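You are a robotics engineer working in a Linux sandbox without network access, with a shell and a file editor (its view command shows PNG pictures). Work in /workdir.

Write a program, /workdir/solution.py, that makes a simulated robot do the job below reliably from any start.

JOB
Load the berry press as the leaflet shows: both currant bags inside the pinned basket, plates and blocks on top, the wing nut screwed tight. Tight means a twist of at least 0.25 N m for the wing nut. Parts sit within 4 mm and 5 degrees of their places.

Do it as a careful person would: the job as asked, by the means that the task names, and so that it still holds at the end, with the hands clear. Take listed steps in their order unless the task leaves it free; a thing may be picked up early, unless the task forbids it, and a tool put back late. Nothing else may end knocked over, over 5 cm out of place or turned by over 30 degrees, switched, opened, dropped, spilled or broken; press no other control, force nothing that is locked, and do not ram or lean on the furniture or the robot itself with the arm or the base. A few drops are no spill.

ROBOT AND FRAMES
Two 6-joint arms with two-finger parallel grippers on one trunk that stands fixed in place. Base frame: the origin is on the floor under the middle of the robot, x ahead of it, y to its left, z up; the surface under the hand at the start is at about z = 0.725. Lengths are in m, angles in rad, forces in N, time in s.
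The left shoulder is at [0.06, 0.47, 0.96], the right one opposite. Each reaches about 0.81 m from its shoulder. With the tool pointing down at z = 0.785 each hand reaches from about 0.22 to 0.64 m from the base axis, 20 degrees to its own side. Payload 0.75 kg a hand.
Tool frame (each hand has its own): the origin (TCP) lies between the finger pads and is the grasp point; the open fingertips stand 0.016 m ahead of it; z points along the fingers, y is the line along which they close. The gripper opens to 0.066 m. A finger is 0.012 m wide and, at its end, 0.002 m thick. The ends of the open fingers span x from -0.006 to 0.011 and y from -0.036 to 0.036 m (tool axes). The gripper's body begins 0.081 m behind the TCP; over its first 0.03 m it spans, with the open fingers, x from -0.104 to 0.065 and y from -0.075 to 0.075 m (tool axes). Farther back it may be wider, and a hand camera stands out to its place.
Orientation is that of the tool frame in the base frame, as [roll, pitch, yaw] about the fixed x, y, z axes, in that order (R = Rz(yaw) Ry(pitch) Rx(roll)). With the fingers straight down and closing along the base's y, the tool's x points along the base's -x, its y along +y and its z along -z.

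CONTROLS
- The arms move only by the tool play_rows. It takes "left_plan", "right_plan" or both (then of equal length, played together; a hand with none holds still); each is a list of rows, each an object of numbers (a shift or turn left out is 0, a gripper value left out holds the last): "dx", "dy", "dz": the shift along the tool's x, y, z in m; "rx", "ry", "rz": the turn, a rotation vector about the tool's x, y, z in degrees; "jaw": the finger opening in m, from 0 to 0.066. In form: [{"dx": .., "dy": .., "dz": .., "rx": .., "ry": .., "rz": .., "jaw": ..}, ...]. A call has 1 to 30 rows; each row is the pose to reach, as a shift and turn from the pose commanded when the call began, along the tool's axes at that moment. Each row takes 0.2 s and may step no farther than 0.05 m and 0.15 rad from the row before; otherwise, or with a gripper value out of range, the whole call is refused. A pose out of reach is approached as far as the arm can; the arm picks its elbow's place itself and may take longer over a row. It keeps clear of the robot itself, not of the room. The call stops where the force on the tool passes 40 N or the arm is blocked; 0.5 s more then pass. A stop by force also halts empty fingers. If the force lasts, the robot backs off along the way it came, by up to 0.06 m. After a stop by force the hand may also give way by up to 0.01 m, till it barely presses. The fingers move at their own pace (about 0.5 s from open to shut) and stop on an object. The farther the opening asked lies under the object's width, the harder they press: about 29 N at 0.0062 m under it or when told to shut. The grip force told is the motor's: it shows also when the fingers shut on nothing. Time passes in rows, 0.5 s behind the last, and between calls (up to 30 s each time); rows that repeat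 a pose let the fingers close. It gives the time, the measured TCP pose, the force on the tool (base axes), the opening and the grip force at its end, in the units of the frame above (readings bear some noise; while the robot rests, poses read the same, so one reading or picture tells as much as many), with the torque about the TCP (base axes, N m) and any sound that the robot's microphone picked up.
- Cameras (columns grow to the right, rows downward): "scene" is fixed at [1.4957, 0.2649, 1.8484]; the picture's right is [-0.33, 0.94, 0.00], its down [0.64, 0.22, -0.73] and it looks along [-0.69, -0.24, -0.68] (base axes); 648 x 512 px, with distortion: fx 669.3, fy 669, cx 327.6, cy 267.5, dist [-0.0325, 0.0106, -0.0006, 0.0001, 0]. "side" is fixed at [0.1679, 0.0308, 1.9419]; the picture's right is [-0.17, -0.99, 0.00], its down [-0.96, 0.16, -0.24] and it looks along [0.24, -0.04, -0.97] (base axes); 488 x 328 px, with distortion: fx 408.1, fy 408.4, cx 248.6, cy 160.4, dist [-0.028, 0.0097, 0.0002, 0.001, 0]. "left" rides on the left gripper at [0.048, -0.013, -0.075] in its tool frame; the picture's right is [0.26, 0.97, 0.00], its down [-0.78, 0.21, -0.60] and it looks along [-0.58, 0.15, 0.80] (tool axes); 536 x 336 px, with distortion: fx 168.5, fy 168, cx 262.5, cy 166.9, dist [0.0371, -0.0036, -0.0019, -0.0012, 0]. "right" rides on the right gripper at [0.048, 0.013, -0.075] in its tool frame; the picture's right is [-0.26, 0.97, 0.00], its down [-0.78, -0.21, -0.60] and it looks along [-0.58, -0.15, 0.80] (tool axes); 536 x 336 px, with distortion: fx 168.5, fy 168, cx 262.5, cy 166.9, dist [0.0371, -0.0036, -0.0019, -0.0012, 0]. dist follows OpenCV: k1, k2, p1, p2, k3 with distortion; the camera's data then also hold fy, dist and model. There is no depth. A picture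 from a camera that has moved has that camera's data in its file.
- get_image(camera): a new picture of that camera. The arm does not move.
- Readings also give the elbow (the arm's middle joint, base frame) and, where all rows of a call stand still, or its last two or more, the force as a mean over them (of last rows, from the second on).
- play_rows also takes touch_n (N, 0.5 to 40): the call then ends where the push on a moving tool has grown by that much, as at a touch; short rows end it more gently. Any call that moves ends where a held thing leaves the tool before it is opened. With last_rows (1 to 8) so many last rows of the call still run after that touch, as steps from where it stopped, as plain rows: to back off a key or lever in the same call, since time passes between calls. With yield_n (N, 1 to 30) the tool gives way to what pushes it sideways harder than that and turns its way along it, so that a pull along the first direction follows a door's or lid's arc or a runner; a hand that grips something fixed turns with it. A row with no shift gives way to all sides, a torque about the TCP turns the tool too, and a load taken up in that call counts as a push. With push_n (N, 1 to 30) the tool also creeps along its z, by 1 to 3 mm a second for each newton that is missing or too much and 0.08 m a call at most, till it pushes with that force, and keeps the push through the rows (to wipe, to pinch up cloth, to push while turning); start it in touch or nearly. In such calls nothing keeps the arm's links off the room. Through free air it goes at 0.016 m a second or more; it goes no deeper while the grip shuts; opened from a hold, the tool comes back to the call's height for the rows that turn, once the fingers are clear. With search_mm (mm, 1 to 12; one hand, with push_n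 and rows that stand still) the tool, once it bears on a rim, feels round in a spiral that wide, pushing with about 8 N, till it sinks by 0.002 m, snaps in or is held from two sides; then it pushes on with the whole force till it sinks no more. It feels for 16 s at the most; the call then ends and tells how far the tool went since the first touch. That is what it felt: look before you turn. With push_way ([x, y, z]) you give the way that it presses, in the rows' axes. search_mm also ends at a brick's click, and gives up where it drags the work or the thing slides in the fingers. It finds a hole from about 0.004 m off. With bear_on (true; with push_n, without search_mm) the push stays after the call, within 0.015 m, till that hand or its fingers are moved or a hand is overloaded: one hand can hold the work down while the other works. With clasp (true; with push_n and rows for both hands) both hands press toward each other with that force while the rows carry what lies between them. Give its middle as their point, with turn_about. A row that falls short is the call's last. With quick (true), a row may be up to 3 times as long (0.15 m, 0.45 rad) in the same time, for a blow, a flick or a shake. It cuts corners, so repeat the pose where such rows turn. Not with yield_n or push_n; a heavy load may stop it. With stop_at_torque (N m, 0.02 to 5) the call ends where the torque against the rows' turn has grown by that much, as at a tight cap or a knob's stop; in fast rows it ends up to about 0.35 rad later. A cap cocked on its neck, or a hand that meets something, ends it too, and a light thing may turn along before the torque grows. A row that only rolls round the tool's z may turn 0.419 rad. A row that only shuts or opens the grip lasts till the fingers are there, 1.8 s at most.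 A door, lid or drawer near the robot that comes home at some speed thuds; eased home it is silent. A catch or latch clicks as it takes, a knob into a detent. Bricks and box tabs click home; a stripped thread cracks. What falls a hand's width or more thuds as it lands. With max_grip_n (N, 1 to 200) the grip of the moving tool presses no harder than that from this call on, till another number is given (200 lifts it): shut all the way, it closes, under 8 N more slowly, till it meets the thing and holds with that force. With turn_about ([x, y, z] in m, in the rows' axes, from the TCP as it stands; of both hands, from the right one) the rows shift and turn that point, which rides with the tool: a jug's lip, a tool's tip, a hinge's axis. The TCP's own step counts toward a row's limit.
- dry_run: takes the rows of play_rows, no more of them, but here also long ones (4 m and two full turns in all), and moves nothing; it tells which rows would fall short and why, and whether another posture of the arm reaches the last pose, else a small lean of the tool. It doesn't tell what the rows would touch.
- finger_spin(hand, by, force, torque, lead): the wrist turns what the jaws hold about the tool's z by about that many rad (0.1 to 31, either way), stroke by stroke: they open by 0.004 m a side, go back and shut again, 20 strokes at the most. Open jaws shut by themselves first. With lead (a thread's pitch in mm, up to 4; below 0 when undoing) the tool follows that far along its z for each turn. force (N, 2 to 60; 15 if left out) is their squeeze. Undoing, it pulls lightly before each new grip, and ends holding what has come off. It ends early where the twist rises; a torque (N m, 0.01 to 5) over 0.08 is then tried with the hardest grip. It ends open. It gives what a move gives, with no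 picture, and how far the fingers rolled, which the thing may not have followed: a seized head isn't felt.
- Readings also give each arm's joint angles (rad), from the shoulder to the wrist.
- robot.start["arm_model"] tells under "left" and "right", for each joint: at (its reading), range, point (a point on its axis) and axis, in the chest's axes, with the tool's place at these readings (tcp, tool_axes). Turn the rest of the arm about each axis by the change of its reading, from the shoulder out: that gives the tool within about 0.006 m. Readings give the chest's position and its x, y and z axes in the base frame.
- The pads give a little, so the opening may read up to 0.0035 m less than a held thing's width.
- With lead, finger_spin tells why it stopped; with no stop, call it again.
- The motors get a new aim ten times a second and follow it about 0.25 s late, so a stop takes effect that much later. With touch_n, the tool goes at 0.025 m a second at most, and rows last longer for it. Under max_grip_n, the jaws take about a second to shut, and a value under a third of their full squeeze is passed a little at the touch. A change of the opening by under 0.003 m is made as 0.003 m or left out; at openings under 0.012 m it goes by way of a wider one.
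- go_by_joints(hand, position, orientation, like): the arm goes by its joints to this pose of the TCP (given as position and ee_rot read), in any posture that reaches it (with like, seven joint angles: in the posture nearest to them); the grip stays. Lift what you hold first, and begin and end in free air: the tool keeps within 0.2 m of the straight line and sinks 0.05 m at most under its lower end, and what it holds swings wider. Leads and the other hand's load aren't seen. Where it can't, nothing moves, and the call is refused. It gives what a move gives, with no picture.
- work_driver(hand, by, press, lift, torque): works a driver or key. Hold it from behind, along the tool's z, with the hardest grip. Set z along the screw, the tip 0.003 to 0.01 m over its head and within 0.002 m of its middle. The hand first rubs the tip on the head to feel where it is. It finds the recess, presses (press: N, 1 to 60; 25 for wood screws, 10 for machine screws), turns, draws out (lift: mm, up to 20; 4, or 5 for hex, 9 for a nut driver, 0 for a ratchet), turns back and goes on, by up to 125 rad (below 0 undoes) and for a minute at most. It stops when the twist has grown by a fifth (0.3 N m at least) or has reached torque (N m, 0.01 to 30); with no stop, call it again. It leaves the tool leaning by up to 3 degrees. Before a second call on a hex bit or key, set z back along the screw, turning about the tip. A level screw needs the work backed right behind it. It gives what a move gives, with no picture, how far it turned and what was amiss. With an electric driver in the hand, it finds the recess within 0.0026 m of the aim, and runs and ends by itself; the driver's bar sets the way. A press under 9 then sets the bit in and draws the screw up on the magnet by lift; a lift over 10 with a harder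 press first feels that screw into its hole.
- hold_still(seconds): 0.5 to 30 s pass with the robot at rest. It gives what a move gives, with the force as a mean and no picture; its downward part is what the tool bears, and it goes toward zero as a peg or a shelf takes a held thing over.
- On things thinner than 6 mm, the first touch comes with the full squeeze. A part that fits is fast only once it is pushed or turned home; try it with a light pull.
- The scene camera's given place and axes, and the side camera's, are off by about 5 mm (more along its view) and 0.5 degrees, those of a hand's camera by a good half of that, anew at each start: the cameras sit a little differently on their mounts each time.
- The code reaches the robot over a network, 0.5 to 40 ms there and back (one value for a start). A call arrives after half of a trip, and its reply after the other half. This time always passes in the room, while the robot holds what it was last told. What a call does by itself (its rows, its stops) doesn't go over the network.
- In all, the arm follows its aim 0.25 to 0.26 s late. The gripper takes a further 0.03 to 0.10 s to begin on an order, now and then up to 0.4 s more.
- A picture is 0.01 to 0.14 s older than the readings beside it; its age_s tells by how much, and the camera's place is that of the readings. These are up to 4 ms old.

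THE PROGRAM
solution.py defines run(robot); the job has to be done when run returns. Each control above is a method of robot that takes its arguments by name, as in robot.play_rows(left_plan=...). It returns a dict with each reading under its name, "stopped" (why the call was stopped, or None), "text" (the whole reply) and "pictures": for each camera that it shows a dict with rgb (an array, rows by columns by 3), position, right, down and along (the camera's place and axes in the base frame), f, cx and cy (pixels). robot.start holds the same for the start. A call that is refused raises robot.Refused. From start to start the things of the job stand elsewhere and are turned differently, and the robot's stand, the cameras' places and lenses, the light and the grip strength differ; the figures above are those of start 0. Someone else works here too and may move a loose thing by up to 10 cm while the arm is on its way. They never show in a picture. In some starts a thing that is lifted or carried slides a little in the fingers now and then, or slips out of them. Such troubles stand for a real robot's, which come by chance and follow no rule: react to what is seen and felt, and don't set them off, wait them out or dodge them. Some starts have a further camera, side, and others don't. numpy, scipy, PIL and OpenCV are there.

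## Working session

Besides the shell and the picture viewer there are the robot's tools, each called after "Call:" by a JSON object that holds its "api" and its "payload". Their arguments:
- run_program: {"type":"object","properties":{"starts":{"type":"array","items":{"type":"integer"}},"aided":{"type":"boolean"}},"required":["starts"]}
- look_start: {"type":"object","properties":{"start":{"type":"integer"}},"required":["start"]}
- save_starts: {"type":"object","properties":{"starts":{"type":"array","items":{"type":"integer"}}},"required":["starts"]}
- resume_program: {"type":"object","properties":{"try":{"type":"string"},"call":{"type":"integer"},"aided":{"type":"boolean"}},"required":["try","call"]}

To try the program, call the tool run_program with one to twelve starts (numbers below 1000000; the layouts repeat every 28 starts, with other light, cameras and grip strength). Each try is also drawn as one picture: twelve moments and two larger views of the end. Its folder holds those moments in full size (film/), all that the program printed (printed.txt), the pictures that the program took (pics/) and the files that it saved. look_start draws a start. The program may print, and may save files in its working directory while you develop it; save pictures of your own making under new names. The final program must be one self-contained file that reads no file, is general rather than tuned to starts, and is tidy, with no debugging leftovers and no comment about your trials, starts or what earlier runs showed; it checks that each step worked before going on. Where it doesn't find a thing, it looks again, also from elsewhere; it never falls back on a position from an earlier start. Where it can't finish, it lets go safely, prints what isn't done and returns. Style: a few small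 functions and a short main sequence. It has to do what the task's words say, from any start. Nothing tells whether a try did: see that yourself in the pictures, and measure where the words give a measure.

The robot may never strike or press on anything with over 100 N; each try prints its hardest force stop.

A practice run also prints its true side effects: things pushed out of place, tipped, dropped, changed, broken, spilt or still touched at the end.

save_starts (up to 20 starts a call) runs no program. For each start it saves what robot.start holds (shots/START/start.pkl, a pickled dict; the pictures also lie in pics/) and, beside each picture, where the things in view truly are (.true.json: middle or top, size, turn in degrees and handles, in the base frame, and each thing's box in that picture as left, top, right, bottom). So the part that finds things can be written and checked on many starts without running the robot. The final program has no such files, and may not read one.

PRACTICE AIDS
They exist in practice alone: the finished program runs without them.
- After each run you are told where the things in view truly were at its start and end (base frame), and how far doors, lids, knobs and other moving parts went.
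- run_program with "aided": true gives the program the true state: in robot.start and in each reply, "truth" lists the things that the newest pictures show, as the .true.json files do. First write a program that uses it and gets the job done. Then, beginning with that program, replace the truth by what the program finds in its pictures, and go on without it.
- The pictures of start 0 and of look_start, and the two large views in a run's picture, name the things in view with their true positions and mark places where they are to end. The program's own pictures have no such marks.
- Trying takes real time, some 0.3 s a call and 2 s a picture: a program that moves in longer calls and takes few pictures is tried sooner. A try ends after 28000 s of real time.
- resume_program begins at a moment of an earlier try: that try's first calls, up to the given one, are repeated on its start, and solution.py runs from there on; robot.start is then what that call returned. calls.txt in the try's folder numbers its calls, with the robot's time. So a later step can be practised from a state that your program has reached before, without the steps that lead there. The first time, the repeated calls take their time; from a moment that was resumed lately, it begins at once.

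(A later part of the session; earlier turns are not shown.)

```bash
cd /workdir; rm -rf runs/04[34]*/dbg runs/04[34]*/pics; cat src/a_geom.py src/b_shapes.py src/f_plan.py
```

```text
"""Loads the berry press: bags, basket halves, pins, plates, blocks, wing nut.

The hand cameras fit edge models of the parts, which also corrects the arms' readings.
Each part is then carried to its place under visual control, and checked there.
"""
from collections import namedtuple
from contextlib import suppress
from copy import copy
from functools import partial
from itertools import groupby, product
from operator import attrgetter

import cv2
import numpy as np
from numpy.linalg import inv, norm
from scipy.interpolate import interp1d
from scipy.linalg import block_diag
from scipy.spatial import cKDTree
from scipy.spatial.distance import cdist
from scipy.spatial.transform import Rotation

TABLE = 0.725
MM = 0.001
DEG = np.pi / 180
DOWN = np.diag([-1.0, 1.0, -1.0, 1.0])
OPEN, EMPTY = 0.066, 0.002  # Openings of the fingers.
PAD = np.array([3.4, 0, 11]) * MM  # Where the fingers take hold, in the tool frame.


class Trouble(Exception):
    """A step did not work out, and may be tried again."""


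class Failure(Exception):
    """The job cannot be finished."""


# ---------------------------------------------------------------- poses

def pose(position=(0, 0, 0), rotation=None):
    T = np.eye(4)
    T[:3, 3] = position
    if rotation is not None:
        T[:3, :3] = rotation
    return T


def rot(vector):
    return cv2.Rodrigues(np.array(vector, float))[0]


def shift(x=0.0, y=0.0, z=0.0):
    return pose((x, y, z))


def turn(x=0.0, y=0.0, z=0.0):
    return pose(rotation=rot((x, y, z)))


def flat(x, y, yaw, z=TABLE):
    return shift(x, y, z) @ turn(z=yaw)


def heading(T):
    return np.arctan2(T[1, 0], T[0, 0])


def apply(T, points):
    return points @ np.swapaxes(T[..., :3, :3], -1, -2) + T[..., None, :3, 3]


def nudge(T, step):
    """Shifts poses by step[:3] and turns them about their origin by step[3:], in base axes."""
    T = T.copy()
    T[..., :3, :3] = rot(step[3:]) @ T[..., :3, :3]
    T[..., :3, 3] += step[:3]
    return T


def gap(A, B):
    """The nudge that takes B to A."""
    return np.r_[A[:3, 3] - B[:3, 3], Rotation.from_matrix(A[:3, :3] @ B[:3, :3].T).as_rotvec()]


def spread(length, angle):
    return np.r_[np.broadcast_to(length, 3) * MM, np.broadcast_to(angle, 3) * DEG]


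# ---------------------------------------------------------------- shapes (mm, as lists of quads)

# Colours of faces that look up, with the table as 1.
COLOURS = dict(table=(1, 1, 1), red=(1.25, .52, .5), steel=(1.4, 1.35, 1.35), wood=(1.5, 1.17, .8),
               dark=(.9, .66, .55), oak=(1.27, .94, .65), brass=(1.5, 1.12, .55), black=(.5, .48, .49),
               green=(.72, 1.15, .8), bag=(1.4, .98, 1.12), paper=(1.65, 1.6, 1.55), finger=(.4, .38, .36),
               hole=(.1, .1, .1))
MATERIALS = list(COLOURS)


def loft(rings, closed=True):
    rings = np.array(rings, float)
    ahead = np.roll(rings, -1, 1)
    quads = np.stack([rings[:-1], ahead[:-1], ahead[1:], rings[1:]], 2)
    return (quads if closed else quads[:, :-1]).reshape(-1, 4, 3)


def lathe(profile, count=16, arc=None):
    a = np.linspace(*arc, count) if arc else np.linspace(0, 2 * np.pi, count, endpoint=False)
    return loft([np.c_[r * np.cos(a), r * np.sin(a), z + 0 * a] for r, z in profile], not arc)


def tube(inner, outer, bottom, top, *rest):
    return lathe([(inner, bottom), (outer, bottom), (outer, top), (inner, top), (inner, bottom)], *rest)


def segment(radius, chord, levels):
    """A D-shaped prism; levels are (scale, height) pairs."""
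    edge = np.arcsin(chord / radius)
    a = np.linspace(edge, np.pi - edge, 25)
    outline = radius * np.c_[np.cos(a), np.sin(a)]
    middle = outline.mean(0)
    levels = [(0, levels[0][1]), *levels, (0, levels[-1][1])]
    return loft([np.c_[middle + (outline - middle) * scale, z + 0 * a] for scale, z in levels])


def box(x0, x1, y0, y1, z0, z1):
    low, high = [np.array([(x0, y0, z), (x1, y0, z), (x1, y1, z), (x0, y1, z)]) for z in (z0, z1)]
    return np.concatenate([loft([low, high]), [low[::-1], high]])


def around(quads, degrees):
    return np.concatenate([quads @ rot((0, 0, a * DEG)).T for a in degrees])


class Mesh:
    """Coloured quads, with their edges and a cloud of surface points."""

    def __init__(self, **parts):
        self.quads = np.concatenate([q for quads in parts.values() for q in quads]) * MM
        self.material = np.concatenate([[MATERIALS.index(m)] * len(q) for m in parts for q in parts[m]])
        q = self.quads
        normal = np.cross(q[:, 2] - q[:, 0], q[:, 3] - q[:, 1])
        self.normal = normal / (norm(normal, axis=1)[:, None] + 1e-15)
        corners, edges = np.round(q * 1e5 + .01).astype(int), {}
        for face in np.flatnonzero(norm(normal, axis=1) > 1e-12):
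            for k in range(4):
                a, b = sorted([tuple(corners[face, k]), tuple(corners[face, (k + 1) % 4])])
                if a != b:
                    edges.setdefault((self.material[face], a, b), [face, k, face])[2] = face
        face, k, other = np.array(list(edges.values())).T
        fold = np.where(face == other, 0, (self.normal[face] * self.normal[other]).sum(1))
        keep = fold < .9999
        self.faces, self.crease = np.c_[face, other][keep], fold[keep] < .8
        self.tails, self.heads = q[face, k][keep], q[face, (k + 1) % 4][keep]
        self.cloud, self.skin = self.cover(q), self.cover(q, 2 * MM)
        self.foot = self.cloud[self.cloud[:, 2] < 4 * MM]
        self.crown = self.cloud[self.cloud[:, 2] > q[..., 2].max() - 4 * MM]
        main = self.cover(q[self.material == self.material[0]])
        self.middle, self.bulk = main.mean(0), norm(main.std(0))
        self.radius = norm(self.cloud - self.middle, axis=1).max()

    @staticmethod
    def cover(quads, spacing=4 * MM):
        points = []
        for a, b, c, d in quads:
            s = np.linspace(0, 1, 2 + int(max(norm(b - a), norm(c - d)) / spacing))[:, None, None]
            t = np.linspace(0, 1, 2 + int(max(norm(d - a), norm(c - b)) / spacing))[:, None]
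            points.append(((a + (b - a) * s) * (1 - t) + (d + (c - d) * s) * t).reshape(-1, 3))
        points = np.concatenate(points)
        return points[np.unique(np.round(points / spacing), axis=0, return_index=True)[1]]


def basket_half(colour, eye):
    boards = [around(box(57, 63.2, -5.55, 5.55, 0, 100), np.linspace(13.9, 166.1, 11)),
              box(48.2, 64.9, 2, 6.2, 0, 99.9), box(-64.9, -48.2, 2, 6.2, 0, 99.9)]
    bands = [tube(63.7, 65.3, z, z + 13, 25, (.03, np.pi - .03)) for z in (12, eye)]
    eyes = around(tube(3.8, 8.5, eye + .3, eye + 12) + [77, 0, 0], (0, 180))
    return Mesh(wood=boards, **{colour: bands + [eyes]})


# Sections of a finger along the tool's z: z, x from, x to, thickness.
FINGER = np.array([(-68, -8, 24, 18.5), (-57.3, -18, 35.5, 18.5), (-53.2, -19.2, 32.4, 18.5),
                   (-39, -15.6, 20.5, 22.2), (-15, -9.6, 15.7, 12.1), (16, -1.7, 8.7, 1.2)])


def finger(side):
    rings = [[(a, .24 + (16 - z) * .043, z), (b, .24 + (16 - z) * .043, z), (b, .24 + t, z), (a, .24 + t, z)]
             for z, a, b, t in [*FINGER, (16, 3, 3, 0)]]
    return Mesh(finger=[(loft(rings) * [1, side, 1])[:, ::side]])


FINGERS = {side: finger(side) for side in (1, -1)}
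SHAPES = dict(
    press=Mesh(red=[lathe([(0, 28.3), (98.2, 28.3), (99.6, 47.8), (96.3, 47.8), (94, 33.6), (0, 33.6)], 60),
                    around(box(67.5, 75, -6.9, 6.9, 33.6, 42.7), range(30, 360, 60)),
                    box(-44.3, 44.3, -6.7, 6.7, 33.6, 41.6), box(-66.9, 66.9, -1.2, 1.2, 33.6, 40.1),
                    tube(0, 5.7, 97, 119) @ rot((np.pi / 2, 0, 0)).T + [0, 0, 33]],
               steel=[tube(0, 5.7, 33.6, 175)]),
    black=basket_half("black", 72),
    green=basket_half("green", 86),
    bag=Mesh(bag=[segment(54, 9, [(.92, 0), (.99, 7.7), (.968, 57.7), (.953, 65.9), (.948, 67.9)])]),
    plate=Mesh(wood=[segment(55.2, 7.3, [(1, 0), (1, 11.3)]), box(-37.8, 37.8, 22, 35.7, 11.3, 27.6),
                     *[box(a, b, 22, 35.7, 27.6, 33.4) for a, b in ((-37.8, -33.1), (-8.8, 8.8), (33.1, 37.8))]]),
    holder=Mesh(oak=[box(-45, 45, -25, 25, 0, 34)]),
    block=Mesh(dark=[box(-11, 11, -40, 40, 0, 23.8)]),
    nut=Mesh(black=[lathe([(0, 0), (27.1, 0), (27.1, 6.2), (16.8, 11), (14.8, 37.5), (13.4, 39.3), (6.2, 39.3)], 32),
                    around(box(13.4, 44.5, -4.1, 4.1, 21.3, 35.6), (0, 180))],
             hole=[lathe([(6.2, 39.3), (6.2, 5), (0, 5)])]),
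    pin=Mesh(brass=[lathe([(0, 40.3), (7.8, 40.3), (7.8, 60.2), (5.9, 62), (0, 62)])],
             steel=[lathe([(0, 0), (1, 0), (3, 8.9), (3, 40.3)], 12)]),
    leaflet=Mesh(paper=[box(-2, 2, -210, 210, 0, 325) @ rot((0, 35 * DEG, 0)).T]))


# ---------------------------------------------------------------- ways through the room

# Boxes round the hand in the tool frame: hand camera, rail, camera bracket, wrist.
HAND = Mesh.cover(MM * np.concatenate([box(28, 71, -30, 30, -92, -55), box(-41, 41, -79, 79, -116, -65),
                                       box(-119, -30, -27, 27, -142, -85), box(-45, 45, -41, 41, -240, -110)]), .012)
FINGER_SKIN = Mesh.cover(FINGERS[1].quads, .005)


def hand_points(opening):
    finger = FINGER_SKIN + [0, opening / 2, 0]
    return np.concatenate([HAND, finger, finger * [1, -1, 1]])


class Terrain:
    """The height of what stands on and round the table, seen from above."""

    CELL, CORNER = .0015, np.array([0, -.75])

    def __init__(self, world, without=()):
        self.heights, self.widened = np.full((700, 1000), TABLE - .003, "f4"), {}
        self.heights[:int(.18 / self.CELL)] = .835  # The robot's platform.
        for hint in world.hints:
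            if hint[:2] == (LAST_SEEN, "press"):  # Its spindle may stand anywhere round there.
                centre = np.array(self.cells(hint.spot))[::-1].tolist()
                cv2.circle(self.heights, centre, int(.2 / self.CELL), THREAD, -1)
        self.heights[:, int(1.42 / self.CELL):] = 2  # The wall on the left.
        for thing in world.known():
            if thing not in without:
                points = apply(thing.T, thing.mesh.skin)
                np.maximum.at(self.heights, self.cells(points), points[:, 2].astype("f4"))

    def cells(self, points):
        index = ((points[..., :2] - self.CORNER) / self.CELL).astype(int)
        return index[..., 0].clip(0, 699), index[..., 1].clip(0, 999)

    def room(self, points, margin):
        """How far sets of points stay above everything within a margin round them."""
        if margin not in self.widened:
            disk = cv2.getStructuringElement(cv2.MORPH_ELLIPSE, (2 * round(margin / self.CELL) + 1,) * 2)
            self.widened[margin] = cv2.dilate(self.heights, disk)
        return (points[..., 2] - self.widened[margin][self.cells(points)]).min(-1)


def route(world, arm, goal):
    """Tool poses that lead to the goal over all things. A load is kept low, so that it cannot fall far."""
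    start, terrain = arm.true, Terrain(world, [arm.load])
    points = [hand_points(arm.jaw), hand_points(arm.width)]
    if arm.load:
        points.append(apply(arm.in_hand, arm.load.mesh.cloud))
    a, b = arm.readings(np.array([start, goal]))
    across = np.array([arm.reached(q) for q in np.linspace(a, b, 2 + int(pacing(arm, [start, goal])[-1] * 1.5))])
    apart = cdist(across[:, :2, 3], across[:, :2, 3]) + cdist(*[pacing(arm, across)[:, None]] * 2) * .008
    if arm.load:
        across[:, 2, 3] = np.minimum(across[:, 2, 3], start[2, 3])
    for _ in range(3):
        room = np.minimum(terrain.room(apply(across, np.concatenate(points)), .025) - .028,
                          terrain.room(arm.forearm(across), .04))
        need = np.minimum(-room, TABLE + .36 - across[:, 2, 3])
        across[:, 2, 3] += (need - (8 if arm.load else 1.5) * apart ** 2).max(1).clip(0)
        across = np.array([arm.reached(q) for q in arm.readings(across)])
    rows = pacing(arm, across)
    path = [arm.reached(q) for q in interp1d(rows / rows[-1], arm.readings(across), axis=0)(eased(rows[-1]))]
    return straight(start, level(start, across[0])) + path + straight(level(goal, across[-1]), goal)


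def level(T, other):
    """A pose, raised to the height of another."""
    return shift(z=other[2, 3] - T[2, 3]) @ T


def pacing(arm, poses):
    """How many rows at full pace it takes to get from the first of some tool poses to each one."""
    poses = np.array(poses)
    turns, shifts = np.diff(arm.readings(poses), axis=0), np.diff(poses[:, :3, 3], axis=0)
    return np.r_[0, np.cumsum(np.maximum(abs(turns).max(1) / .11, norm(shifts, axis=1) / .035) + .001)]


def travel(world, arm, goal):
    """Takes an arm to a pose, once the other one is out of the way."""
    for other in world.arms:
        if other is not arm and norm((other.true - home(other))[:3, 3]) > .05:
            other.follow(route(world, other, home(other)))
    arm.follow(route(world, arm, goal))


def home(arm):
    return shift(.28, .44 * arm.side, TABLE + .3) @ DOWN


def strain(arm, tools):
    """A cost for the arm's posture at tool poses; infinite out of reach."""
    margin = arm.margin(tools)
    return np.where(margin > .03, (1 - margin / .3).clip(0) ** 2, np.inf)


def view_of(world, point, distance, arms=None, yaw=0.0):
    """Takes the best placed arm to where its camera looks down on a point, turned by about yaw, and looks."""
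    angles = DEG * np.array(list(product(range(-90, 91, 30), range(-40, 21, 10), range(-30, 31, 15))))
    tools = np.tile(np.eye(4), (len(angles), 1, 1))
    tools[:, :3, :3] = Rotation.from_euler("ZYX", angles + [yaw, 0, 0]).as_matrix()
    tools = pose(point) @ tools @ DOWN @ shift(x=-.01, z=-distance)
    room = Terrain(world).room(apply(tools, hand_points(OPEN)), .025)
    costs = (angles ** 2 * [.3, 3, 3]).sum(1) + (.03 - room).clip(0) * 1e3
    arms = arms or world.arms
    costs = np.array([costs + strain(arm, tools) for arm in arms])
    which, k = np.unravel_index(costs.argmin(), costs.shape)
    if costs[which, k] > 10:
        return view_of(world, point, distance + .04, arms, yaw) if distance < .35 else None
    arms[which].jaw = OPEN
    travel(world, arms[which], tools[k])
    return arms[which]
```

```bash
cd /workdir; cat src/c_vision.py
```

```text
# ---------------------------------------------------------------- pictures

def tint(rgb):
    """Brightness and two colour axes, on which shade counts for little."""
    return np.log(np.asarray(rgb, "f4") + .08) @ np.float32([[.2, .9, .5], [.2, -.9, .5], [.2, 0, -1]])


def painted(colour, up):
    return tint(colour * (.62 + .38 * np.clip(up, -.4, 1))[..., None])


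def pick(image, uv):
    """Interpolated pixel values at an array of picture positions."""
    where = uv.reshape(len(uv), -1, 2).astype("f4")
    return cv2.remap(image, where, None, cv2.INTER_LINEAR, borderMode=cv2.BORDER_REPLICATE).reshape(*uv.shape[:-1], -1)


def lookup(image, uv):
    """The pixel values nearest to a list of picture positions."""
    u, v = np.rint(uv).clip(0, np.array(image.shape[::-1]) - 1).astype(int).T
    return image[v, u]


def table_grid(cell, height=0.0):
    x, y = np.meshgrid(np.arange(.17, .88, cell), np.arange(-.66, .66, cell), indexing="ij")
    return np.stack([x, y, 0 * x + TABLE + height], -1)


def table_grey(samples, earlier):
    """The table's colour among some pixels, given what it was in the camera's earlier pictures."""
    grey = np.median(earlier or [(150, 150, 150)], 0)
    for _ in range(2):
        off = tint(samples / grey) - tint((1, 1, 1))
        alike = samples[(norm(off[:, 1:], axis=1) < .06 + .25 / (1 + len(earlier))) & (off[:, 0] > -.4)]
        grey = np.median(alike, 0) if len(alike) > 60 else grey
    return grey.astype("f4")


class View:
    """An undistorted picture, scaled to the table's grey. T is the camera's pose."""

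    def __init__(self, picture, greys):
        self.K = np.array([[picture["f"], 0, picture["cx"]], [0, picture["fy"], picture["cy"]], [0, 0, 1]])
        axes = np.c_[picture["right"], picture["down"], picture["along"]]
        self.T = pose(picture["position"], Rotation.from_matrix(axes).as_matrix())
        rgb, inside = [cv2.undistort(image, self.K, np.array(picture["dist"]))
                       for image in (picture["rgb"], np.full(picture["rgb"].shape[:2], 255, "u1"))]
        self.valid = cv2.erode((inside > 254).astype("u1"), np.ones((5, 5)), borderValue=0) > 0
        uv = self.project(table_grid(.01)[8:42, 15:-15].reshape(-1, 3))
        uv = uv[((uv > 15) & (uv < [rgb.shape[1] - 15, .45 * rgb.shape[0]])).all(1)].astype(int)
        self.grey = table_grey(rgb[uv[:, 1], uv[:, 0]], greys)
        self.rgb = cv2.GaussianBlur(rgb / self.grey, (0, 0), .7)
        self.tint = tint(self.rgb)
        self.soft = cv2.GaussianBlur(self.tint, (0, 0), 2)

    def pixels(self, points):
        """Picture positions of points in the camera's frame."""
        return points[..., :2] / np.maximum(points[..., 2:], 1e-4) * self.K[[0, 1], [0, 1]] + self.K[:2, 2]

    def project(self, points):
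        return self.pixels(apply(inv(self.T), points))

    def raster(self, quads):
        """For each pixel the nearest quad's number (from 1) and its inverse depth."""
        height, width = self.valid.shape
        uv = self.pixels(quads)
        normal = np.cross(quads[:, 2] - quads[:, 0], quads[:, 3] - quads[:, 1])
        offset = (normal * quads[:, 0]).sum(1)

        def spans(start, end, limit):
            start, end = np.ceil([start, end]).clip(0, limit).astype(int)
            count = np.maximum(end - start, 0)
            return count, np.arange(count.sum()) - np.repeat(np.cumsum(count) - count - start, count)

        facing = (offset < 0) & (quads[..., 2].min(1) > .004)
        count, y = spans(uv[..., 1].min(1), uv[..., 1].max(1) * facing, height)
        face = np.repeat(np.arange(len(quads)), count)
        a, b = uv[face], np.roll(uv[face], -1, 1)
        t = (y[:, None] - a[..., 1]) / (b[..., 1] - a[..., 1] + 1e-9)
        cut, hit = a[..., 0] + t * (b[..., 0] - a[..., 0]), (t >= 0) & (t <= 1)
        count, x = spans(np.where(hit, cut, 1e9).min(1), np.where(hit, cut, -1).max(1), width)
        plane = normal[face] / offset[face, None] @ inv(self.K)
        near = np.repeat(plane[:, 0], count) * x + np.repeat(plane[:, 1] * y + plane[:, 2], count)
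        buffer = np.zeros(height * width, np.int64)
        np.maximum.at(buffer, np.repeat(y * width, count) + x,
                      (near * 1e6).astype(np.int64) << 16 | np.repeat(face + 1, count))
        buffer = buffer.reshape(height, width)
        return buffer & 0xffff, (buffer >> 16).astype("f4") * 1e-6

    def relief(self):
        """Where the picture has edges, whatever their colour and contrast."""
        slope = norm([cv2.Sobel(self.tint, -1, *way) for way in ((1, 0), (0, 1))], axis=(0, 3))
        slope = (slope / (slope + .3)).astype("f4")
        return slope - cv2.GaussianBlur(slope, (0, 0), 2.5)

    def window(self, centre, radius):
        """The part of the view round a point of the room."""
        part = copy(self)
        size = int(radius * self.K[0, 0] * 1.5 / max(apply(inv(self.T), centre[None])[0, 2], .03)) + 12
        u, v = self.project(centre[None])[0].clip(0, self.valid.shape[::-1]).astype(int)
        left, top = max(u - size, 0), max(v - size, 0)
        for layer in ("valid", "rgb", "tint", "soft"):
            setattr(part, layer, getattr(self, layer)[top:v + size, left:u + size].copy())
        part.valid[[0, -1]] = part.valid[:, [0, -1]] = False
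        part.K = self.K - [[0, 0, left], [0, 0, top], [0, 0, 0]]
        return part


class Render:
    """What a view should show of bodies, given as (mesh, pose) pairs."""

    def __init__(self, view, bodies):
        self.view, self.bodies = view, bodies
        self.face, self.near = view.raster(np.concatenate([apply(inv(view.T) @ T, m.quads) for m, T in bodies]))
        self.material = material = np.concatenate([[0]] + [m.material for m, _ in bodies])
        up = np.concatenate([[1]] + [m.normal @ T[2, :3] for m, T in bodies])
        self.colour = painted(np.array(list(COLOURS.values()))[material], up)
        self.body = np.repeat(np.arange(-1, len(bodies)), [1] + [len(m.quads) for m, _ in bodies])
        fingers = (material == MATERIALS.index("finger"))[self.face].astype("u1")
        self.free = view.valid & (cv2.dilate(fingers, np.ones((9, 9))) == 0)
        self.far = cv2.erode(self.near, np.ones((3, 3)))

    def edges(self, index, spacing=4):
        """Points on a body's visible edges, with their normals and the expected step in tint."""
        view, (mesh, T) = self.view, self.bodies[index]
        M = inv(view.T) @ T
        front = (((inv(M)[:3, 3] - mesh.quads[:, 0]) * mesh.normal).sum(1) > 0)[mesh.faces]
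        a, b = apply(M, mesh.tails), apply(M, mesh.heads)
        shown = np.flatnonzero(((front[:, 0] != front[:, 1]) | mesh.crease & front[:, 0])
                               & (a[:, 2] > .01) & (b[:, 2] > .01))
        run = view.pixels(b[shown]) - view.pixels(a[shown])
        length = norm(run, axis=1).clip(1e-6, 600)
        ends = np.r_[0, np.cumsum(length)]
        along = np.arange(spacing / 2, ends[-1], spacing)
        k = np.searchsorted(ends, along) - 1
        t, edge = ((along - ends[k]) / length[k])[:, None], shown[k]
        points = mesh.tails[edge] + t * (mesh.heads - mesh.tails)[edge]
        local = apply(M, points)
        uv, normal = view.pixels(local), run[k][:, ::-1] * [1, -1] / norm(run[k], axis=1)[:, None].clip(1e-6)
        step = self.colour[lookup(self.face, uv + 1.3 * normal)] - self.colour[lookup(self.face, uv - 1.3 * normal)]
        free = view.valid if mesh in FINGERS.values() else self.free
        ok = lookup(free, uv) & (lookup(self.far, uv) * (local[:, 2] - .0015) < 1) & (norm(step, axis=1) > .08)
        return Edges(view, points[ok], uv[ok], normal[ok], step[ok])

    def shown(self, index):
        """The share of a body that lies in the picture and is not hidden by others."""
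        mesh, T = self.bodies[index]
        uv = self.view.project(apply(T, mesh.cloud[::3]))
        return (lookup(self.free, uv) & np.isin(self.body[lookup(self.face, uv)], (-1, index))).mean()

    def likeness(self, index):
        """How well the picture's colours agree with a body's, from 0 to 1."""
        mask = (self.body[self.face] == index) & self.free
        miss = self.view.tint[mask] - self.colour[self.face[mask]]
        return np.exp(-(miss ** 2).sum(1) / .12).sum() / (mask.sum() + 1)

    def green(self, index):
        """Whether the picture is green where a body should be."""
        mask = ((self.body == index) & (self.material == MATERIALS.index("green")))[self.face] & self.free
        return (self.view.tint[mask][:, 1] < -.13).sum() > .15 * mask.sum()

    def gain(self, index):
        """How many pixels a body explains better than the bare table does."""
        mask = (self.body[self.face] == index) & self.free
        body, table = [np.exp(-((self.view.tint[mask] - colour) ** 2).sum(1) / .06).sum()
                       for colour in (self.colour[self.face[mask]], self.colour[0])]
        return body - table

    def search(self, indices, scatter, pivot, tries=400):
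        """The nudge of these bodies about a pivot that best lays their outlines on the picture's."""
        view, edges = self.view, [self.edges(k) for k in indices]
        if sum(len(e.uv) for e in edges) < LEAST_EDGES:
            return np.zeros(6)
        points = np.concatenate([apply(self.bodies[k][1], e.points) for k, e in zip(indices, edges)])
        uv, across = np.concatenate([e.uv for e in edges]), 3 * np.concatenate([e.normal for e in edges])
        drawn = cv2.GaussianBlur(self.colour[self.face], (0, 0), 2)
        step = pick(drawn, uv + across) - pick(drawn, uv - across)
        weight = (step ** 2).sum(1) + 1e-6
        random = np.random.default_rng(0)
        k = random.choice(len(points), min(tries // 3, 200), p=weight / weight.sum())
        points, across, step, weight = points[k] - pivot, across[k], step[k], weight[k]
        best, free = np.zeros((1, 6)), self.free.astype("f4")
        for scale in (1, .4, .2, .1):
            z = np.r_[best, best[random.integers(len(best), size=tries)] + scale * random.normal(size=(tries, 6))]
            turns = Rotation.from_rotvec(z[:, 3:] * scatter[3:]).as_matrix()
            uv = view.project(points @ turns.transpose(0, 2, 1) + (z[:, :3] * scatter[:3] + pivot)[:, None])
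            seen, found = pick(free, uv)[..., 0], pick(view.soft, uv + across) - pick(view.soft, uv - across)
            match = (2 * (found * step).sum(2) / ((found ** 2).sum(2) + weight)).clip(0) ** 2
            score = (match * seen + .15 * (1 - seen)).mean(1) - .002 * (z ** 2).sum(1)
            best = z[np.argsort(-score)[:int(2 + 25 * scale)]]
        return best[0] * scatter


class Edges:
    """Model edge points, and the edges of the picture that lie across them."""

    def __init__(self, view, points, uv, normal, step):
        self.view, self.points, self.uv, self.normal, self.step = view, points, uv, normal, step

    def scan(self, reach):
        offsets = np.arange(-reach - 2, reach + 3.)
        line = self.uv[:, None] + offsets[:, None] * self.normal[:, None]
        aside = 1.3 * self.normal[:, None, ::-1] * [1, -1]

        def slope(image):
            profile = (pick(image, line) + pick(image, line + aside) + pick(image, line - aside)) / 3
            return profile[:, 2:] - profile[:, :-2]

        size, g = norm(self.step, axis=1)[:, None], slope(self.view.tint)
        r = ((g * self.step[:, None]).sum(2) / size).clip(0) ** 2 / (norm(g, axis=2) + 1e-3)
        peak = r[:, 1:-1]
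        self.strength = ((peak >= r[:, :-2]) & (peak > r[:, 2:])) * peak ** 2 / (peak ** 2 + (.3 * size) ** 2 + .0009)
        g = slope(self.view.rgb)
        a, b, c = [(part * g[:, 1:-1]).sum(2) for part in (g[:, :-2], g[:, 1:-1], g[:, 2:])]
        self.offsets = offsets[2:-2] + (.5 * (c - a) / (2 * b - a - c).clip(1e-6)).clip(-1, 1)
        return self

    def pull(self, T, blur):
        """For the body at T: normal equations for nudging it onto the picture's edges, and the share that fits."""
        view, world = self.view, apply(T, self.points)
        local = apply(inv(view.T), world)
        now = ((view.pixels(local) - self.uv) * self.normal).sum(1)
        weights = self.strength * np.exp(-.5 * ((self.offsets - now[:, None]) / blur) ** 2)
        total = weights.sum(1)
        miss, trust = (weights * self.offsets).sum(1) / (total + 1e-9) - now, total / (total + .15)
        g = self.normal * view.K[[0, 1], [0, 1]] / local[:, 2:]
        g = np.c_[g, -(g * local[:, :2]).sum(1) / local[:, 2]] @ view.T[:3, :3].T
        J = np.c_[g, np.cross(world - T[:3, 3], g)]
        # Errors along one outline are alike, so many points tell little more than some dozens.
        weighted = J.T * trust / (blur ** 2 * (3 + trust.sum() / 25))
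        return weighted @ J, weighted @ miss, trust.mean()


# Rounds of edge fitting: how many pixels to scan, and the blurs to use in turn.
ROUNDS = ((8, (4, 4, 3, 2, 2)), (5, (2, 2, 1.5, 1.5)), (3, (1.2, 1.2, 1, 1)))
LEAST_EDGES = 12


def lever(point, pivot):
    """Turns a nudge about a pivot into the same nudge about another point."""
    A = np.eye(6)
    A[:3, 3:] = np.cross(point - pivot, np.eye(3))
    return A


def fit(view, mesh, start, scatter, others):
    """Fits one body among others to the view. Gives its pose and how good the fit is."""
    T, prior, share = start, np.diag(1 / scatter ** 2), 0
    for reach, blurs in ROUNDS:
        render = Render(view, [(mesh, T)] + others)
        edges = render.edges(0, 3)
        if len(edges.uv) < LEAST_EDGES:
            return T, 0
        edges.scan(reach)
        for blur in blurs:
            H, b, share = edges.pull(T, blur)
            T = nudge(T, np.linalg.solve(H + prior, b - prior @ gap(T, start)))
    return T, share * render.likeness(0) ** .5


def tip_scores(view, poses):
    """For poses of a pin: how well the picture shows a grey shaft that ends in a point just there."""
    def at(points):
        return pick(view.tint, view.project(apply(poses, MM * (np.array(points) + [slide, 0, 0]))))

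    scores = []
    for slide in np.linspace(-1.5, 1.5, 5):
        shaft = np.median(at([(x, 0, z) for z in (12, 15, 18, 21) for x in (-1.5, 0, 1.5)]), 1)
        inside, beyond, beside = [np.exp(-((at(points) - shaft[:, None]) ** 2).sum(2) / .03).mean(1) for points in (
            [(x * z / 6, 0, z) for z in (2.5, 4, 6, 8, 11) for x in (-1, 0, 1)],
            [(x, 0, z) for z in (-1.5, -3, -5) for x in (-1, 0, 1)],
            [(x * (2.5 + .28 * z), 0, z) for z in (0, 2, 4, 6) for x in (-1, 1)])]
        scores.append((inside - (beyond + beside) / 2) * np.exp(-((shaft - tint((.75, .68, .65))) ** 2).sum(1) / .16))
    return np.max(scores, 0)


def finger_bodies(tool, width):
    return [(mesh, tool @ shift(y=side * width / 2)) for side, mesh in FINGERS.items()]


def camera_mount(view, read, width):
    """The camera's pose in the tool frame, from the fingers' outlines."""
    view.T = given = inv(read) @ view.T
    bodies, prior = finger_bodies(np.eye(4), width), np.diag(1 / spread(2.5, .25) ** 2)
    for reach, blurs in ((14, (7, 7, 5, 5, 3.5, 3.5)), *ROUNDS):
        render = Render(view, bodies)
        edges = [render.edges(k).scan(reach) for k in (0, 1)]
        for blur in blurs:
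            H, b = prior, -prior @ gap(view.T, given)
            for edge, (_, T) in zip(edges, bodies):
                A = -lever(T[:3, 3], view.T[:3, 3])
                part = edge.pull(T, blur)
                H, b = H + A.T @ part[0] @ A, b + A.T @ part[1]
            view.T = nudge(view.T, np.linalg.solve(H, b))
    return view.T
```

```bash
cd /workdir; cat src/d_world.py
```

```text
# ---------------------------------------------------------------- where things are

COUNTS = dict(press=1, leaflet=1, black=1, green=1, bag=2, holder=1, plate=2, block=2, nut=1, pin=2)
HALVES = ("black", "green")
WOBBLE = spread(1.5, .4)
ON_TABLE = spread((20, 20, .3), (.2, .2, 15))
GOOD_FIT = dict(press=.42, leaflet=.35, black=.4, green=.4, bag=.45, holder=.5, plate=.45, block=.5, nut=.45, pin=.4)
# Changes of pose that leave a thing looking much the same.
STAVES = [turn(z=k * 15.2 * DEG) for k in range(-2, 3)]
LOOKALIKES = dict(press=[turn(z=k * 12 * DEG) for k in range(-2, 3)], black=STAVES, green=STAVES,
                  pin=[np.eye(4), shift(z=.102) @ turn(x=np.pi)])


def resting(kind, on_back=False):
    """How a thing rests on the table, with its middle over the origin."""
    mesh = SHAPES[kind]
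    T = turn(x=90 * DEG * ((kind == "pin") - on_back)) @ pose(-mesh.middle)
    return shift(z=-min(apply(T, mesh.cloud)[:, 2].min(), T[2, 3])) @ T


def toppled(kind, T):
    """Whether this is a basket half that lies on its back."""
    return kind in HALVES and T[2, 1] < -.5


LAST_SEEN = 2  # The weight of a hint at where a thing got lost.
Hint = namedtuple("Hint", "weight kind spot")
Find = namedtuple("Find", "score gain kind T whole")


class Thing:
    """A thing on the table. T is its pose, or None while that is not known; slot is its part of the filter."""

    def __init__(self, kind, slot):
        self.kind, self.mesh, self.slot = kind, SHAPES[kind], slot
        self.T = None
        self.fit, self.clear, self.corrections, self.mishaps = None, False, 0, []
        self.loose = kind != "leaflet"

    @property
    def middle(self):
        return apply(self.T, self.mesh.middle[None])[0]

    def slop(self, view):
        """The covariance of what flaws of the model and of the picture do to one fit."""
        way = self.middle - view.T[:3, 3]
        L = lever(self.T[:3, 3], self.middle)
        shifts = (way @ way) * (np.outer(way, way) * (.002 / self.mesh.bulk) ** 2 + np.eye(3) * .001 ** 2)
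        doubt = block_diag(shifts, np.eye(3) * (.4 * DEG + norm(way) * .002 / self.mesh.bulk) ** 2)
        return L @ doubt @ L.T * dict(bag=6, leaflet=400).get(self.kind, 1)


class World:
    """The poses of all things and the errors of the arms' readings, in one Kalman filter."""

    def __init__(self, robot, arms):
        self.robot, self.arms = robot, arms
        kinds = [kind for kind, count in COUNTS.items() for _ in range(count)]
        self.things = [Thing(kind, slice(24 + 6 * k, 30 + 6 * k)) for k, kind in enumerate(kinds)]
        self.P = np.eye(24 + 6 * len(kinds))
        self.hints, self.placed, self.extent, self.tight = [], {}, None, False
        for k, arm in enumerate(arms):
            arm.slot, arm.seen = slice(12 * k, 12 * k + 12), arm.read
            # The joints' offsets nearly cancel at the tool, in the middle of its workspace.
            S = arm.sway(shift(.5, .2 * arm.side, TABLE + .1) @ DOWN)[:3, :6] / (3 * MM)
            self.P[arm.slot, arm.slot] = block_diag(inv(np.eye(6) / (3 * DEG) ** 2 + S.T @ S), np.diag(WOBBLE ** 2))

    def known(self, *kinds):
        return [t for t in self.things if t.T is not None and (not kinds or t.kind in kinds)]

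    @property
    def press(self):
        if self.things[0].T is None:
            raise Trouble("the press is not where it was")
        return self.things[0]

    def missing(self):
        return [t for t in self.things if t.T is None]

    def loosen(self, node, T, scatter, frame=None):
        """Adds doubt about a pose: scatter holds in the axes and about the origin of frame."""
        frame = pose(T[:3, 3]) if frame is None else frame
        L = lever(T[:3, 3], frame[:3, 3]) @ np.kron(np.eye(2), frame[:3, :3]) * scatter
        self.P[node.slot, node.slot] += L @ L.T

    def put(self, thing, T, scatter, frame=None):
        thing.T = T
        self.P[thing.slot] = self.P[:, thing.slot] = 0
        self.loosen(thing, T, scatter, frame)

    def unseat(self, thing):
        thing.loose, self.placed = True, {key: t for key, t in self.placed.items() if t is not thing}

    def lose(self, thing, spot):
        thing.T = None
        self.unseat(thing)
        self.hints.append(Hint(LAST_SEEN, thing.kind, spot))

    def doubt(self, arm):
        """The covariance of the tool's pose."""
        S = arm.sway(arm.read)
        return S @ self.P[arm.slot, arm.slot] @ S.T

    def bodies(self, arm, things):
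        return [(t.mesh, t.T) for t in things] + finger_bodies(arm.true, arm.width)

    def predict(self, arm):
        """Takes the arm's way since its last picture into account."""
        way = gap(arm.read, arm.seen)
        far = min(norm(way[:3]) / .25 + norm(way[3:]) / 1.5, 1.5)
        kept, wobble, A = .96 * np.exp(-far), slice(arm.slot.start + 6, arm.slot.stop), np.eye(len(self.P))
        arm.errors[6:] *= kept
        A[wobble] *= kept
        if arm.load:
            A[arm.load.slot, arm.load.slot] = np.kron(np.eye(2), rot(way[3:]))
        self.P = A @ self.P @ A.T
        self.P[wobble, wobble] += np.diag(WOBBLE ** 2) * (1 - kept ** 2)
        if arm.load:
            arm.load.T = arm.true @ arm.in_hand
        for thing in self.known():
            self.loosen(thing, thing.T, spread((.3, .3, .03), (.03, .03, .3)))
        arm.seen = arm.read
        return far

    def correct(self, arm, view, things, step):
        """Applies a step of the filter's state."""
        arm.errors += step[arm.slot]
        view.T = arm.true @ arm.mount
        if arm.load:
            arm.load.T = arm.true @ arm.in_hand
        for thing in things:
            thing.T = nudge(thing.T, step[thing.slot])
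        if arm.load:
            arm.in_hand = inv(arm.true) @ arm.load.T

    def align(self, arm, view, slid):
        """Roughly lays the known things on the picture, and a load that slid by itself. Gives the correction made."""
        things, step, pivot = self.known(), np.zeros(len(self.P)), arm.true[:3, 3]
        render, doubt = Render(view, self.bodies(arm, things)), self.doubt(arm)
        fixed = [k for k, t in enumerate(things) if t is not arm.load]
        off = render.search(fixed, np.sqrt(np.diag(doubt)) + spread(1.5, .2), pivot, 700)
        step[arm.slot] = -self.P[arm.slot, arm.slot] @ arm.sway(arm.read).T @ np.linalg.solve(doubt, off)
        if slid:
            off = render.search([things.index(arm.load)], spread(2.5, 4), pivot)
            step[arm.load.slot] = lever(arm.load.T[:3, 3], pivot) @ off
        self.correct(arm, view, things, step)
        return step

    def update(self, arm, view, coarse=False, slid=False):
        """Lays the known things' edges on the picture, and notes how well each one fits."""
        things, prior, S = self.known(), inv(self.P), arm.sway(arm.read)
        view.T = arm.true @ arm.mount
        total = self.align(arm, view, slid) if coarse else np.zeros(len(prior))
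        for reach, blurs in ROUNDS:
            render = Render(view, self.bodies(arm, things))
            edges = {t: render.edges(k) for k, t in enumerate(things)}
            edges = {t: e.scan(reach) for t, e in edges.items() if len(e.uv) >= LEAST_EDGES}
            for blur in blurs:
                H, b, shares = prior.copy(), -prior @ total, {}
                for thing, edge in edges.items():
                    A = np.zeros((6, len(b)))
                    A[:, thing.slot] = np.eye(6)
                    if thing is not arm.load:
                        A[:, arm.slot] = -lever(thing.T[:3, 3], arm.read[:3, 3]) @ S
                    part, pull, shares[thing] = edge.pull(thing.T, blur)
                    K = A.T @ inv(np.eye(6) + part @ thing.slop(view)) * (slid or thing is not arm.load)
                    H += K @ part @ A
                    b += K @ pull
                step = np.linalg.solve(H, b)
                total += step
                self.correct(arm, view, things, step)
        self.P = inv(H)
        for k, thing in enumerate(things):
            thing.fit = shares[thing] * render.likeness(k) ** .5 if thing in shares else None
            thing.clear = thing in shares and render.shown(k) > .7 and near(view, thing.middle)

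    def look(self, arm, anew=()):
        """Takes a picture, brings everything up to date with it, and looks anew for what does not fit."""
        view, far, load = arm.picture(), self.predict(arm), arm.load
        small = load is not None and load.kind == "pin"
        slid = load is not None and (arm.imprint is None or shifted(view, *arm.imprint, slack=small))
        if slid:
            self.loosen(load, load.T, spread((1.5, .6, 1.5), (1.2, 3.5, 1.5)) / (1 + small), arm.true @ pose(PAD))
        self.update(arm, view, far > .25 or slid, slid)
        if slid and not small:
            self.refit(arm, view, load, arm.true @ pose(PAD), (0, 1, 0), spread(3, 3))
            arm.in_hand = inv(arm.true) @ load.T
        if slid:
            render = Render(view, self.bodies(arm, [load]))
            mask = render.material[render.face] == MATERIALS.index("brass") if small else render.body[render.face] == 0
            arm.imprint = view.relief(), cv2.dilate(mask.astype("f4"), np.ones((5, 5))) * render.free
        doubtful = {t: (t.T, t.middle) for t in self.known()
                    if t.loose and t is not arm.load and (t in anew or t.clear and t.fit < .85 * GOOD_FIT[t.kind])}
        for thing in doubtful:
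            thing.T = None
        self.discover(arm, view, [(thing.kind, [T]) for thing, (T, _) in doubtful.items()])
        for thing, (T, spot) in doubtful.items():
            if thing.T is None and (thing.fit or 0) > .7 * GOOD_FIT[thing.kind] and not self.taken(spot):
                thing.T = T
            elif thing.T is None:
                self.lose(thing, spot)
        return view

    def refit(self, arm, view, thing, frame, axis, scatter):
        """Searches round a thing that may have turned far about an axis of a frame. Takes a clearly better fit."""
        others, pivot = self.bodies(arm, [t for t in self.known() if t is not thing]), frame[:3, 3]
        first, best = thing.T, max(1.3 * (thing.fit or 0), .5 * GOOD_FIT[thing.kind])
        for angle in np.arange(-28, 29, 7) * DEG:
            T = frame @ turn(*angle * np.array(axis)) @ inv(frame) @ first
            step = Render(view, [(thing.mesh, T)] + others).search([0], scatter, pivot, 300)
            T, score = fit(view, thing.mesh, nudge(T, lever(T[:3, 3], pivot) @ step), spread(2, 2.5), others)
            score *= np.exp(-.35 * norm(gap(T, first)[3:]))
            if score > best:
                thing.T, thing.fit, best = T, score, score

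    def taken(self, spot):
        """Whether a known thing is at this spot or covers it."""
        ways = [apply(t.T, t.mesh.cloud) - spot for t in self.known() if t.kind != "leaflet"]
        return (any(norm((spot - t.middle)[:2]) < .02 for t in self.known())
                or any(((norm(way[:, :2], axis=1) < .003) & (way[:, 2] > .01)).sum() for way in ways))

    def identify(self, arm, view, kind, guesses):
        """The best fit of a thing of this kind, starting from some guesses of its pose."""
        mesh, others = SHAPES[kind], self.bodies(arm, self.known())
        lean = np.sqrt(np.diag(self.doubt(arm))[3:5].max()) / DEG

        def attempt(start):
            part = view.window(apply(start, mesh.middle[None])[0], mesh.radius)
            scatter = np.maximum(settled(kind, start)[1] / 2, spread((0, 0, 1 + 2 * lean), (lean, lean, 12)))
            T, score = fit(part, mesh, start, scatter, others)
            render = Render(part, [(mesh, T)] + others)
            whole = render.shown(0) > (.15 if kind == "leaflet" else .7)
            if whole and kind in HALVES:
                score *= Render(part, [(SHAPES["green"], T)] + others).green(0) == (kind == "green")
                score *= 1 + .25 * toppled(kind, T)  # Its inside lies in the shade.
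            return Find(score, render.gain(0), kind, T, whole)

        best = max(map(attempt, guesses), key=attrgetter("score"), default=Find(0, 0, kind, None, False))
        if best.score > .15 and kind in LOOKALIKES:
            best = max((attempt(best.T @ change) for change in LOOKALIKES[kind]), key=attrgetter("score"))
        return best

    def unexplained(self, arm, view):
        """The tint, against the table's, of what no known thing covers; and what the fingers leave free."""
        render = Render(view, self.bodies(arm, self.known()))
        mask = render.free & (cv2.dilate((render.face > 0).astype("u1"), np.ones((3, 3))) == 0)
        return (view.tint - tint((1, 1, 1))) * mask[..., None], render.free

    def spout_heading(self, arm, view):
        """The press's heading by its spout, a narrow red streak outside the rim. None if the view hides it."""
        render = Render(view, self.bodies(arm, [t for t in self.known() if t is not self.press]))
        r, a = np.meshgrid(np.array([108, 111, 114]) * MM, np.arange(0, 360, 2) * DEG)
        uv = view.project(self.press.T[:3, 3] + np.stack([r * np.sin(a), -r * np.cos(a), 0 * a + 36 * MM], -1))
        red = pick(view.tint[..., 1] * (render.free & (render.face == 0)), uv).mean((1, 2))
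        peak = red - np.maximum(np.roll(red, 4), np.roll(red, -4)).clip(0)
        return a[peak.argmax(), 0] if peak.max() > .25 else None

    def candidates(self, arm, view, kind):
        """Groups of poses at which the view may show a thing of this kind that is not known yet."""
        if kind == "leaflet":
            bodies = self.bodies(arm, self.known())
            behind = [flat(p.T[0, 3] + .2, p.T[1, 3], 0) for p in self.known("press")]
            return [[nudge(T, Render(view, [(SHAPES[kind], T)] + bodies).search(
                [0], spread((40, 60, 0), (0, 0, 7)), T[:3, 3], 1000))] for T in behind if near(view, T[:3, 3])]
        contrast, free = self.unexplained(arm, view)
        fallen = kind in HALVES and any(hint[:2] == (LAST_SEEN, kind) for hint in self.hints)
        return ([matches(view, contrast, kind, spot, resting(kind, on_back))
                 for spot in spots(view, contrast, free, kind) for on_back in {False, fallen}]
                + [propped(view, t.T) for t in self.known("holder") if kind == "pin" and near(view, t.middle)])

    def discover(self, arm, view, leads=()):
        """Searches a view for things whose place is not known. What explains most of a spot gets it."""
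        kinds = [kind for kind in COUNTS if any(t.kind == kind for t in self.missing())]
        leads = [*leads] + [(kind, guesses) for kind in kinds for guesses in self.candidates(arm, view, kind)]
        finds = [self.identify(arm, view, *lead) for lead in leads]
        claimed, count = [], len(self.known())
        for find in sorted(finds, key=lambda find: -find.gain * find.score):
            wanted = [t for t in self.missing() if t.kind == find.kind]
            if find.score < .6 * GOOD_FIT[find.kind] or not wanted:
                continue
            spot = apply(find.T, SHAPES[find.kind].middle[None])[0]
            if self.taken(spot) or any(norm(spot - other) < .03 for other in claimed):
                continue
            claimed.append(spot)
            if find.whole and find.score > GOOD_FIT[find.kind]:
                self.put(wanted[0], *settled(find.kind, find.T))
            else:
                self.hints.append(Hint(find.score / GOOD_FIT[find.kind], find.kind, spot))
        if len(self.known()) > count:
            self.update(arm, view)


def shifted(view, relief, mask, slack):
    """Whether the edges of an earlier picture fit better away from where they were, by more than slack pixels."""
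    now = np.pad(view.relief(), 12)
    power = cv2.matchTemplate(now ** 2, mask, cv2.TM_CCORR)
    match = cv2.matchTemplate(now, relief * mask, cv2.TM_CCORR) / np.sqrt(power + .01)
    return match[12 - slack:13 + slack, 12 - slack:13 + slack].max() < .88 * match.max()


def near(view, point):
    """Whether the view looks down on a point steeply enough to tell what lies there."""
    way = point - view.T[:3, 3]
    return norm(way[:2]) < -way[2]


def spots(view, contrast, free, kind):
    """Places, with table round them, whose colour suggests a thing of this kind."""
    mesh, cell = SHAPES[kind], .005
    grid = table_grid(cell, apply(resting(kind), mesh.middle[None])[0, 2])
    colour, plain = np.array(COLOURS[MATERIALS[mesh.material[0]]]), (contrast ** 2).sum(2)
    miss = [((contrast + tint((1, 1, 1)) - painted(colour, np.array(up))) ** 2).sum(2) for up in (0, 1)]
    alike = (np.minimum(*miss) < np.minimum(plain, .1)).astype("f4")
    blur = .45 * mesh.bulk / cell
    blobs = cv2.GaussianBlur(pick(alike, view.project(grid))[..., 0], (0, 0), blur)
    peaks = (blobs == cv2.dilate(blobs, np.ones((2 * int(2 * blur) + 1,) * 2))) & (blobs > .15)
    a, found = np.arange(0, 360, 15) * DEG, []
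    for spot in grid[peaks][np.argsort(-blobs[peaks])]:
        ring = view.project(spot + min(mesh.radius + .01, .12) * np.c_[np.cos(a), np.sin(a), 0 * a])
        shown = lookup(free, ring)
        bare = lookup(plain, ring)[shown] < .1
        if near(view, spot) and shown.mean() > .4 and bare.mean() > .5 * (kind != "press"):
            found.append(spot)
    return found[:4]


def matches(view, contrast, kind, spot, rest):
    """The three poses of a thing that rests near a spot whose colours best explain the picture."""
    mesh, found = SHAPES[kind], []
    part = view.window(spot, mesh.radius)
    left, top = (view.K - part.K)[:2, 2].round().astype(int)
    seen = contrast[top:, left:][:part.valid.shape[0], :part.valid.shape[1]]
    slack = int(min(seen.shape[:2]) * .2) + 1
    seen = cv2.copyMakeBorder(seen, *[slack] * 4, cv2.BORDER_CONSTANT, value=0)
    for yaw in np.arange(0, dict(press=15, block=180, holder=180, nut=180).get(kind, 360), 15) * DEG:
        T = flat(*spot[:2], yaw) @ rest
        middle = apply(T, mesh.middle[None])[0]
        render = Render(part, [(mesh, T)])
        drawn = (render.colour - render.colour[0])[render.face]
        _, best, _, where = cv2.minMaxLoc(2 * cv2.matchTemplate(seen, drawn, cv2.TM_CCORR) - (drawn ** 2).sum())
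        ray = part.T[:3, :3] @ inv(part.K) @ np.r_[part.project(middle[None])[0] + where - slack, 1]
        found.append((best, pose(part.T[:3, 3] + ray * (middle[2] - part.T[2, 3]) / ray[2] - middle) @ T))
    return [T for best, T in sorted(found, key=lambda match: -match[0])[:3] if best > 0]


def propped(view, holder):
    """Poses of a pin that leans on the holder's edge and has its head where the picture is yellowest."""
    poses = np.array([holder @ turn(z=side * 90 * DEG) @ shift(along * MM, out * MM) @ turn(x=25 * DEG)
                      for side, (out, width) in enumerate(((47, 45), (67, 25)) * 2)
                      for along in range(-width, width + 1, 4)])
    yellow = pick(view.tint, view.project(apply(poses, SHAPES["pin"].middle[None])))[:, 0] @ [0, -1, 1]
    return [poses[k] for k in np.argsort(-yellow)[:3] if yellow[k] > .3]


def settled(kind, T):
    """The pose of rest on the table that is nearest to T, and the doubt about it. What may lean stays as it is."""
    if kind == "pin" and T[2, 2] > .5 or toppled(kind, T):
        return T, spread((20, 20, 2), 15)
    rest, middle = resting(kind), apply(T, SHAPES[kind].middle[None])[0]
    R = T[:3, :3] @ rest[:3, :3].T
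    return flat(*middle[:2], np.arctan2(R[1, 0] - R[0, 1], R[0, 0] + R[1, 1])) @ rest, ON_TABLE
```

```bash
cd /workdir; cat src/[a-k]_*.py > solution.py; python -m py_compile solution.py; python dev/unused.py; awk 'length>120' solution.py | wc -l; grep -n "open(\|pickle\|truth\|imwrite" solution.py; wc -l solution.py; cp solution.py backup/final_045.py
```

```text
120 0 1866
0
1865 solution.py
```

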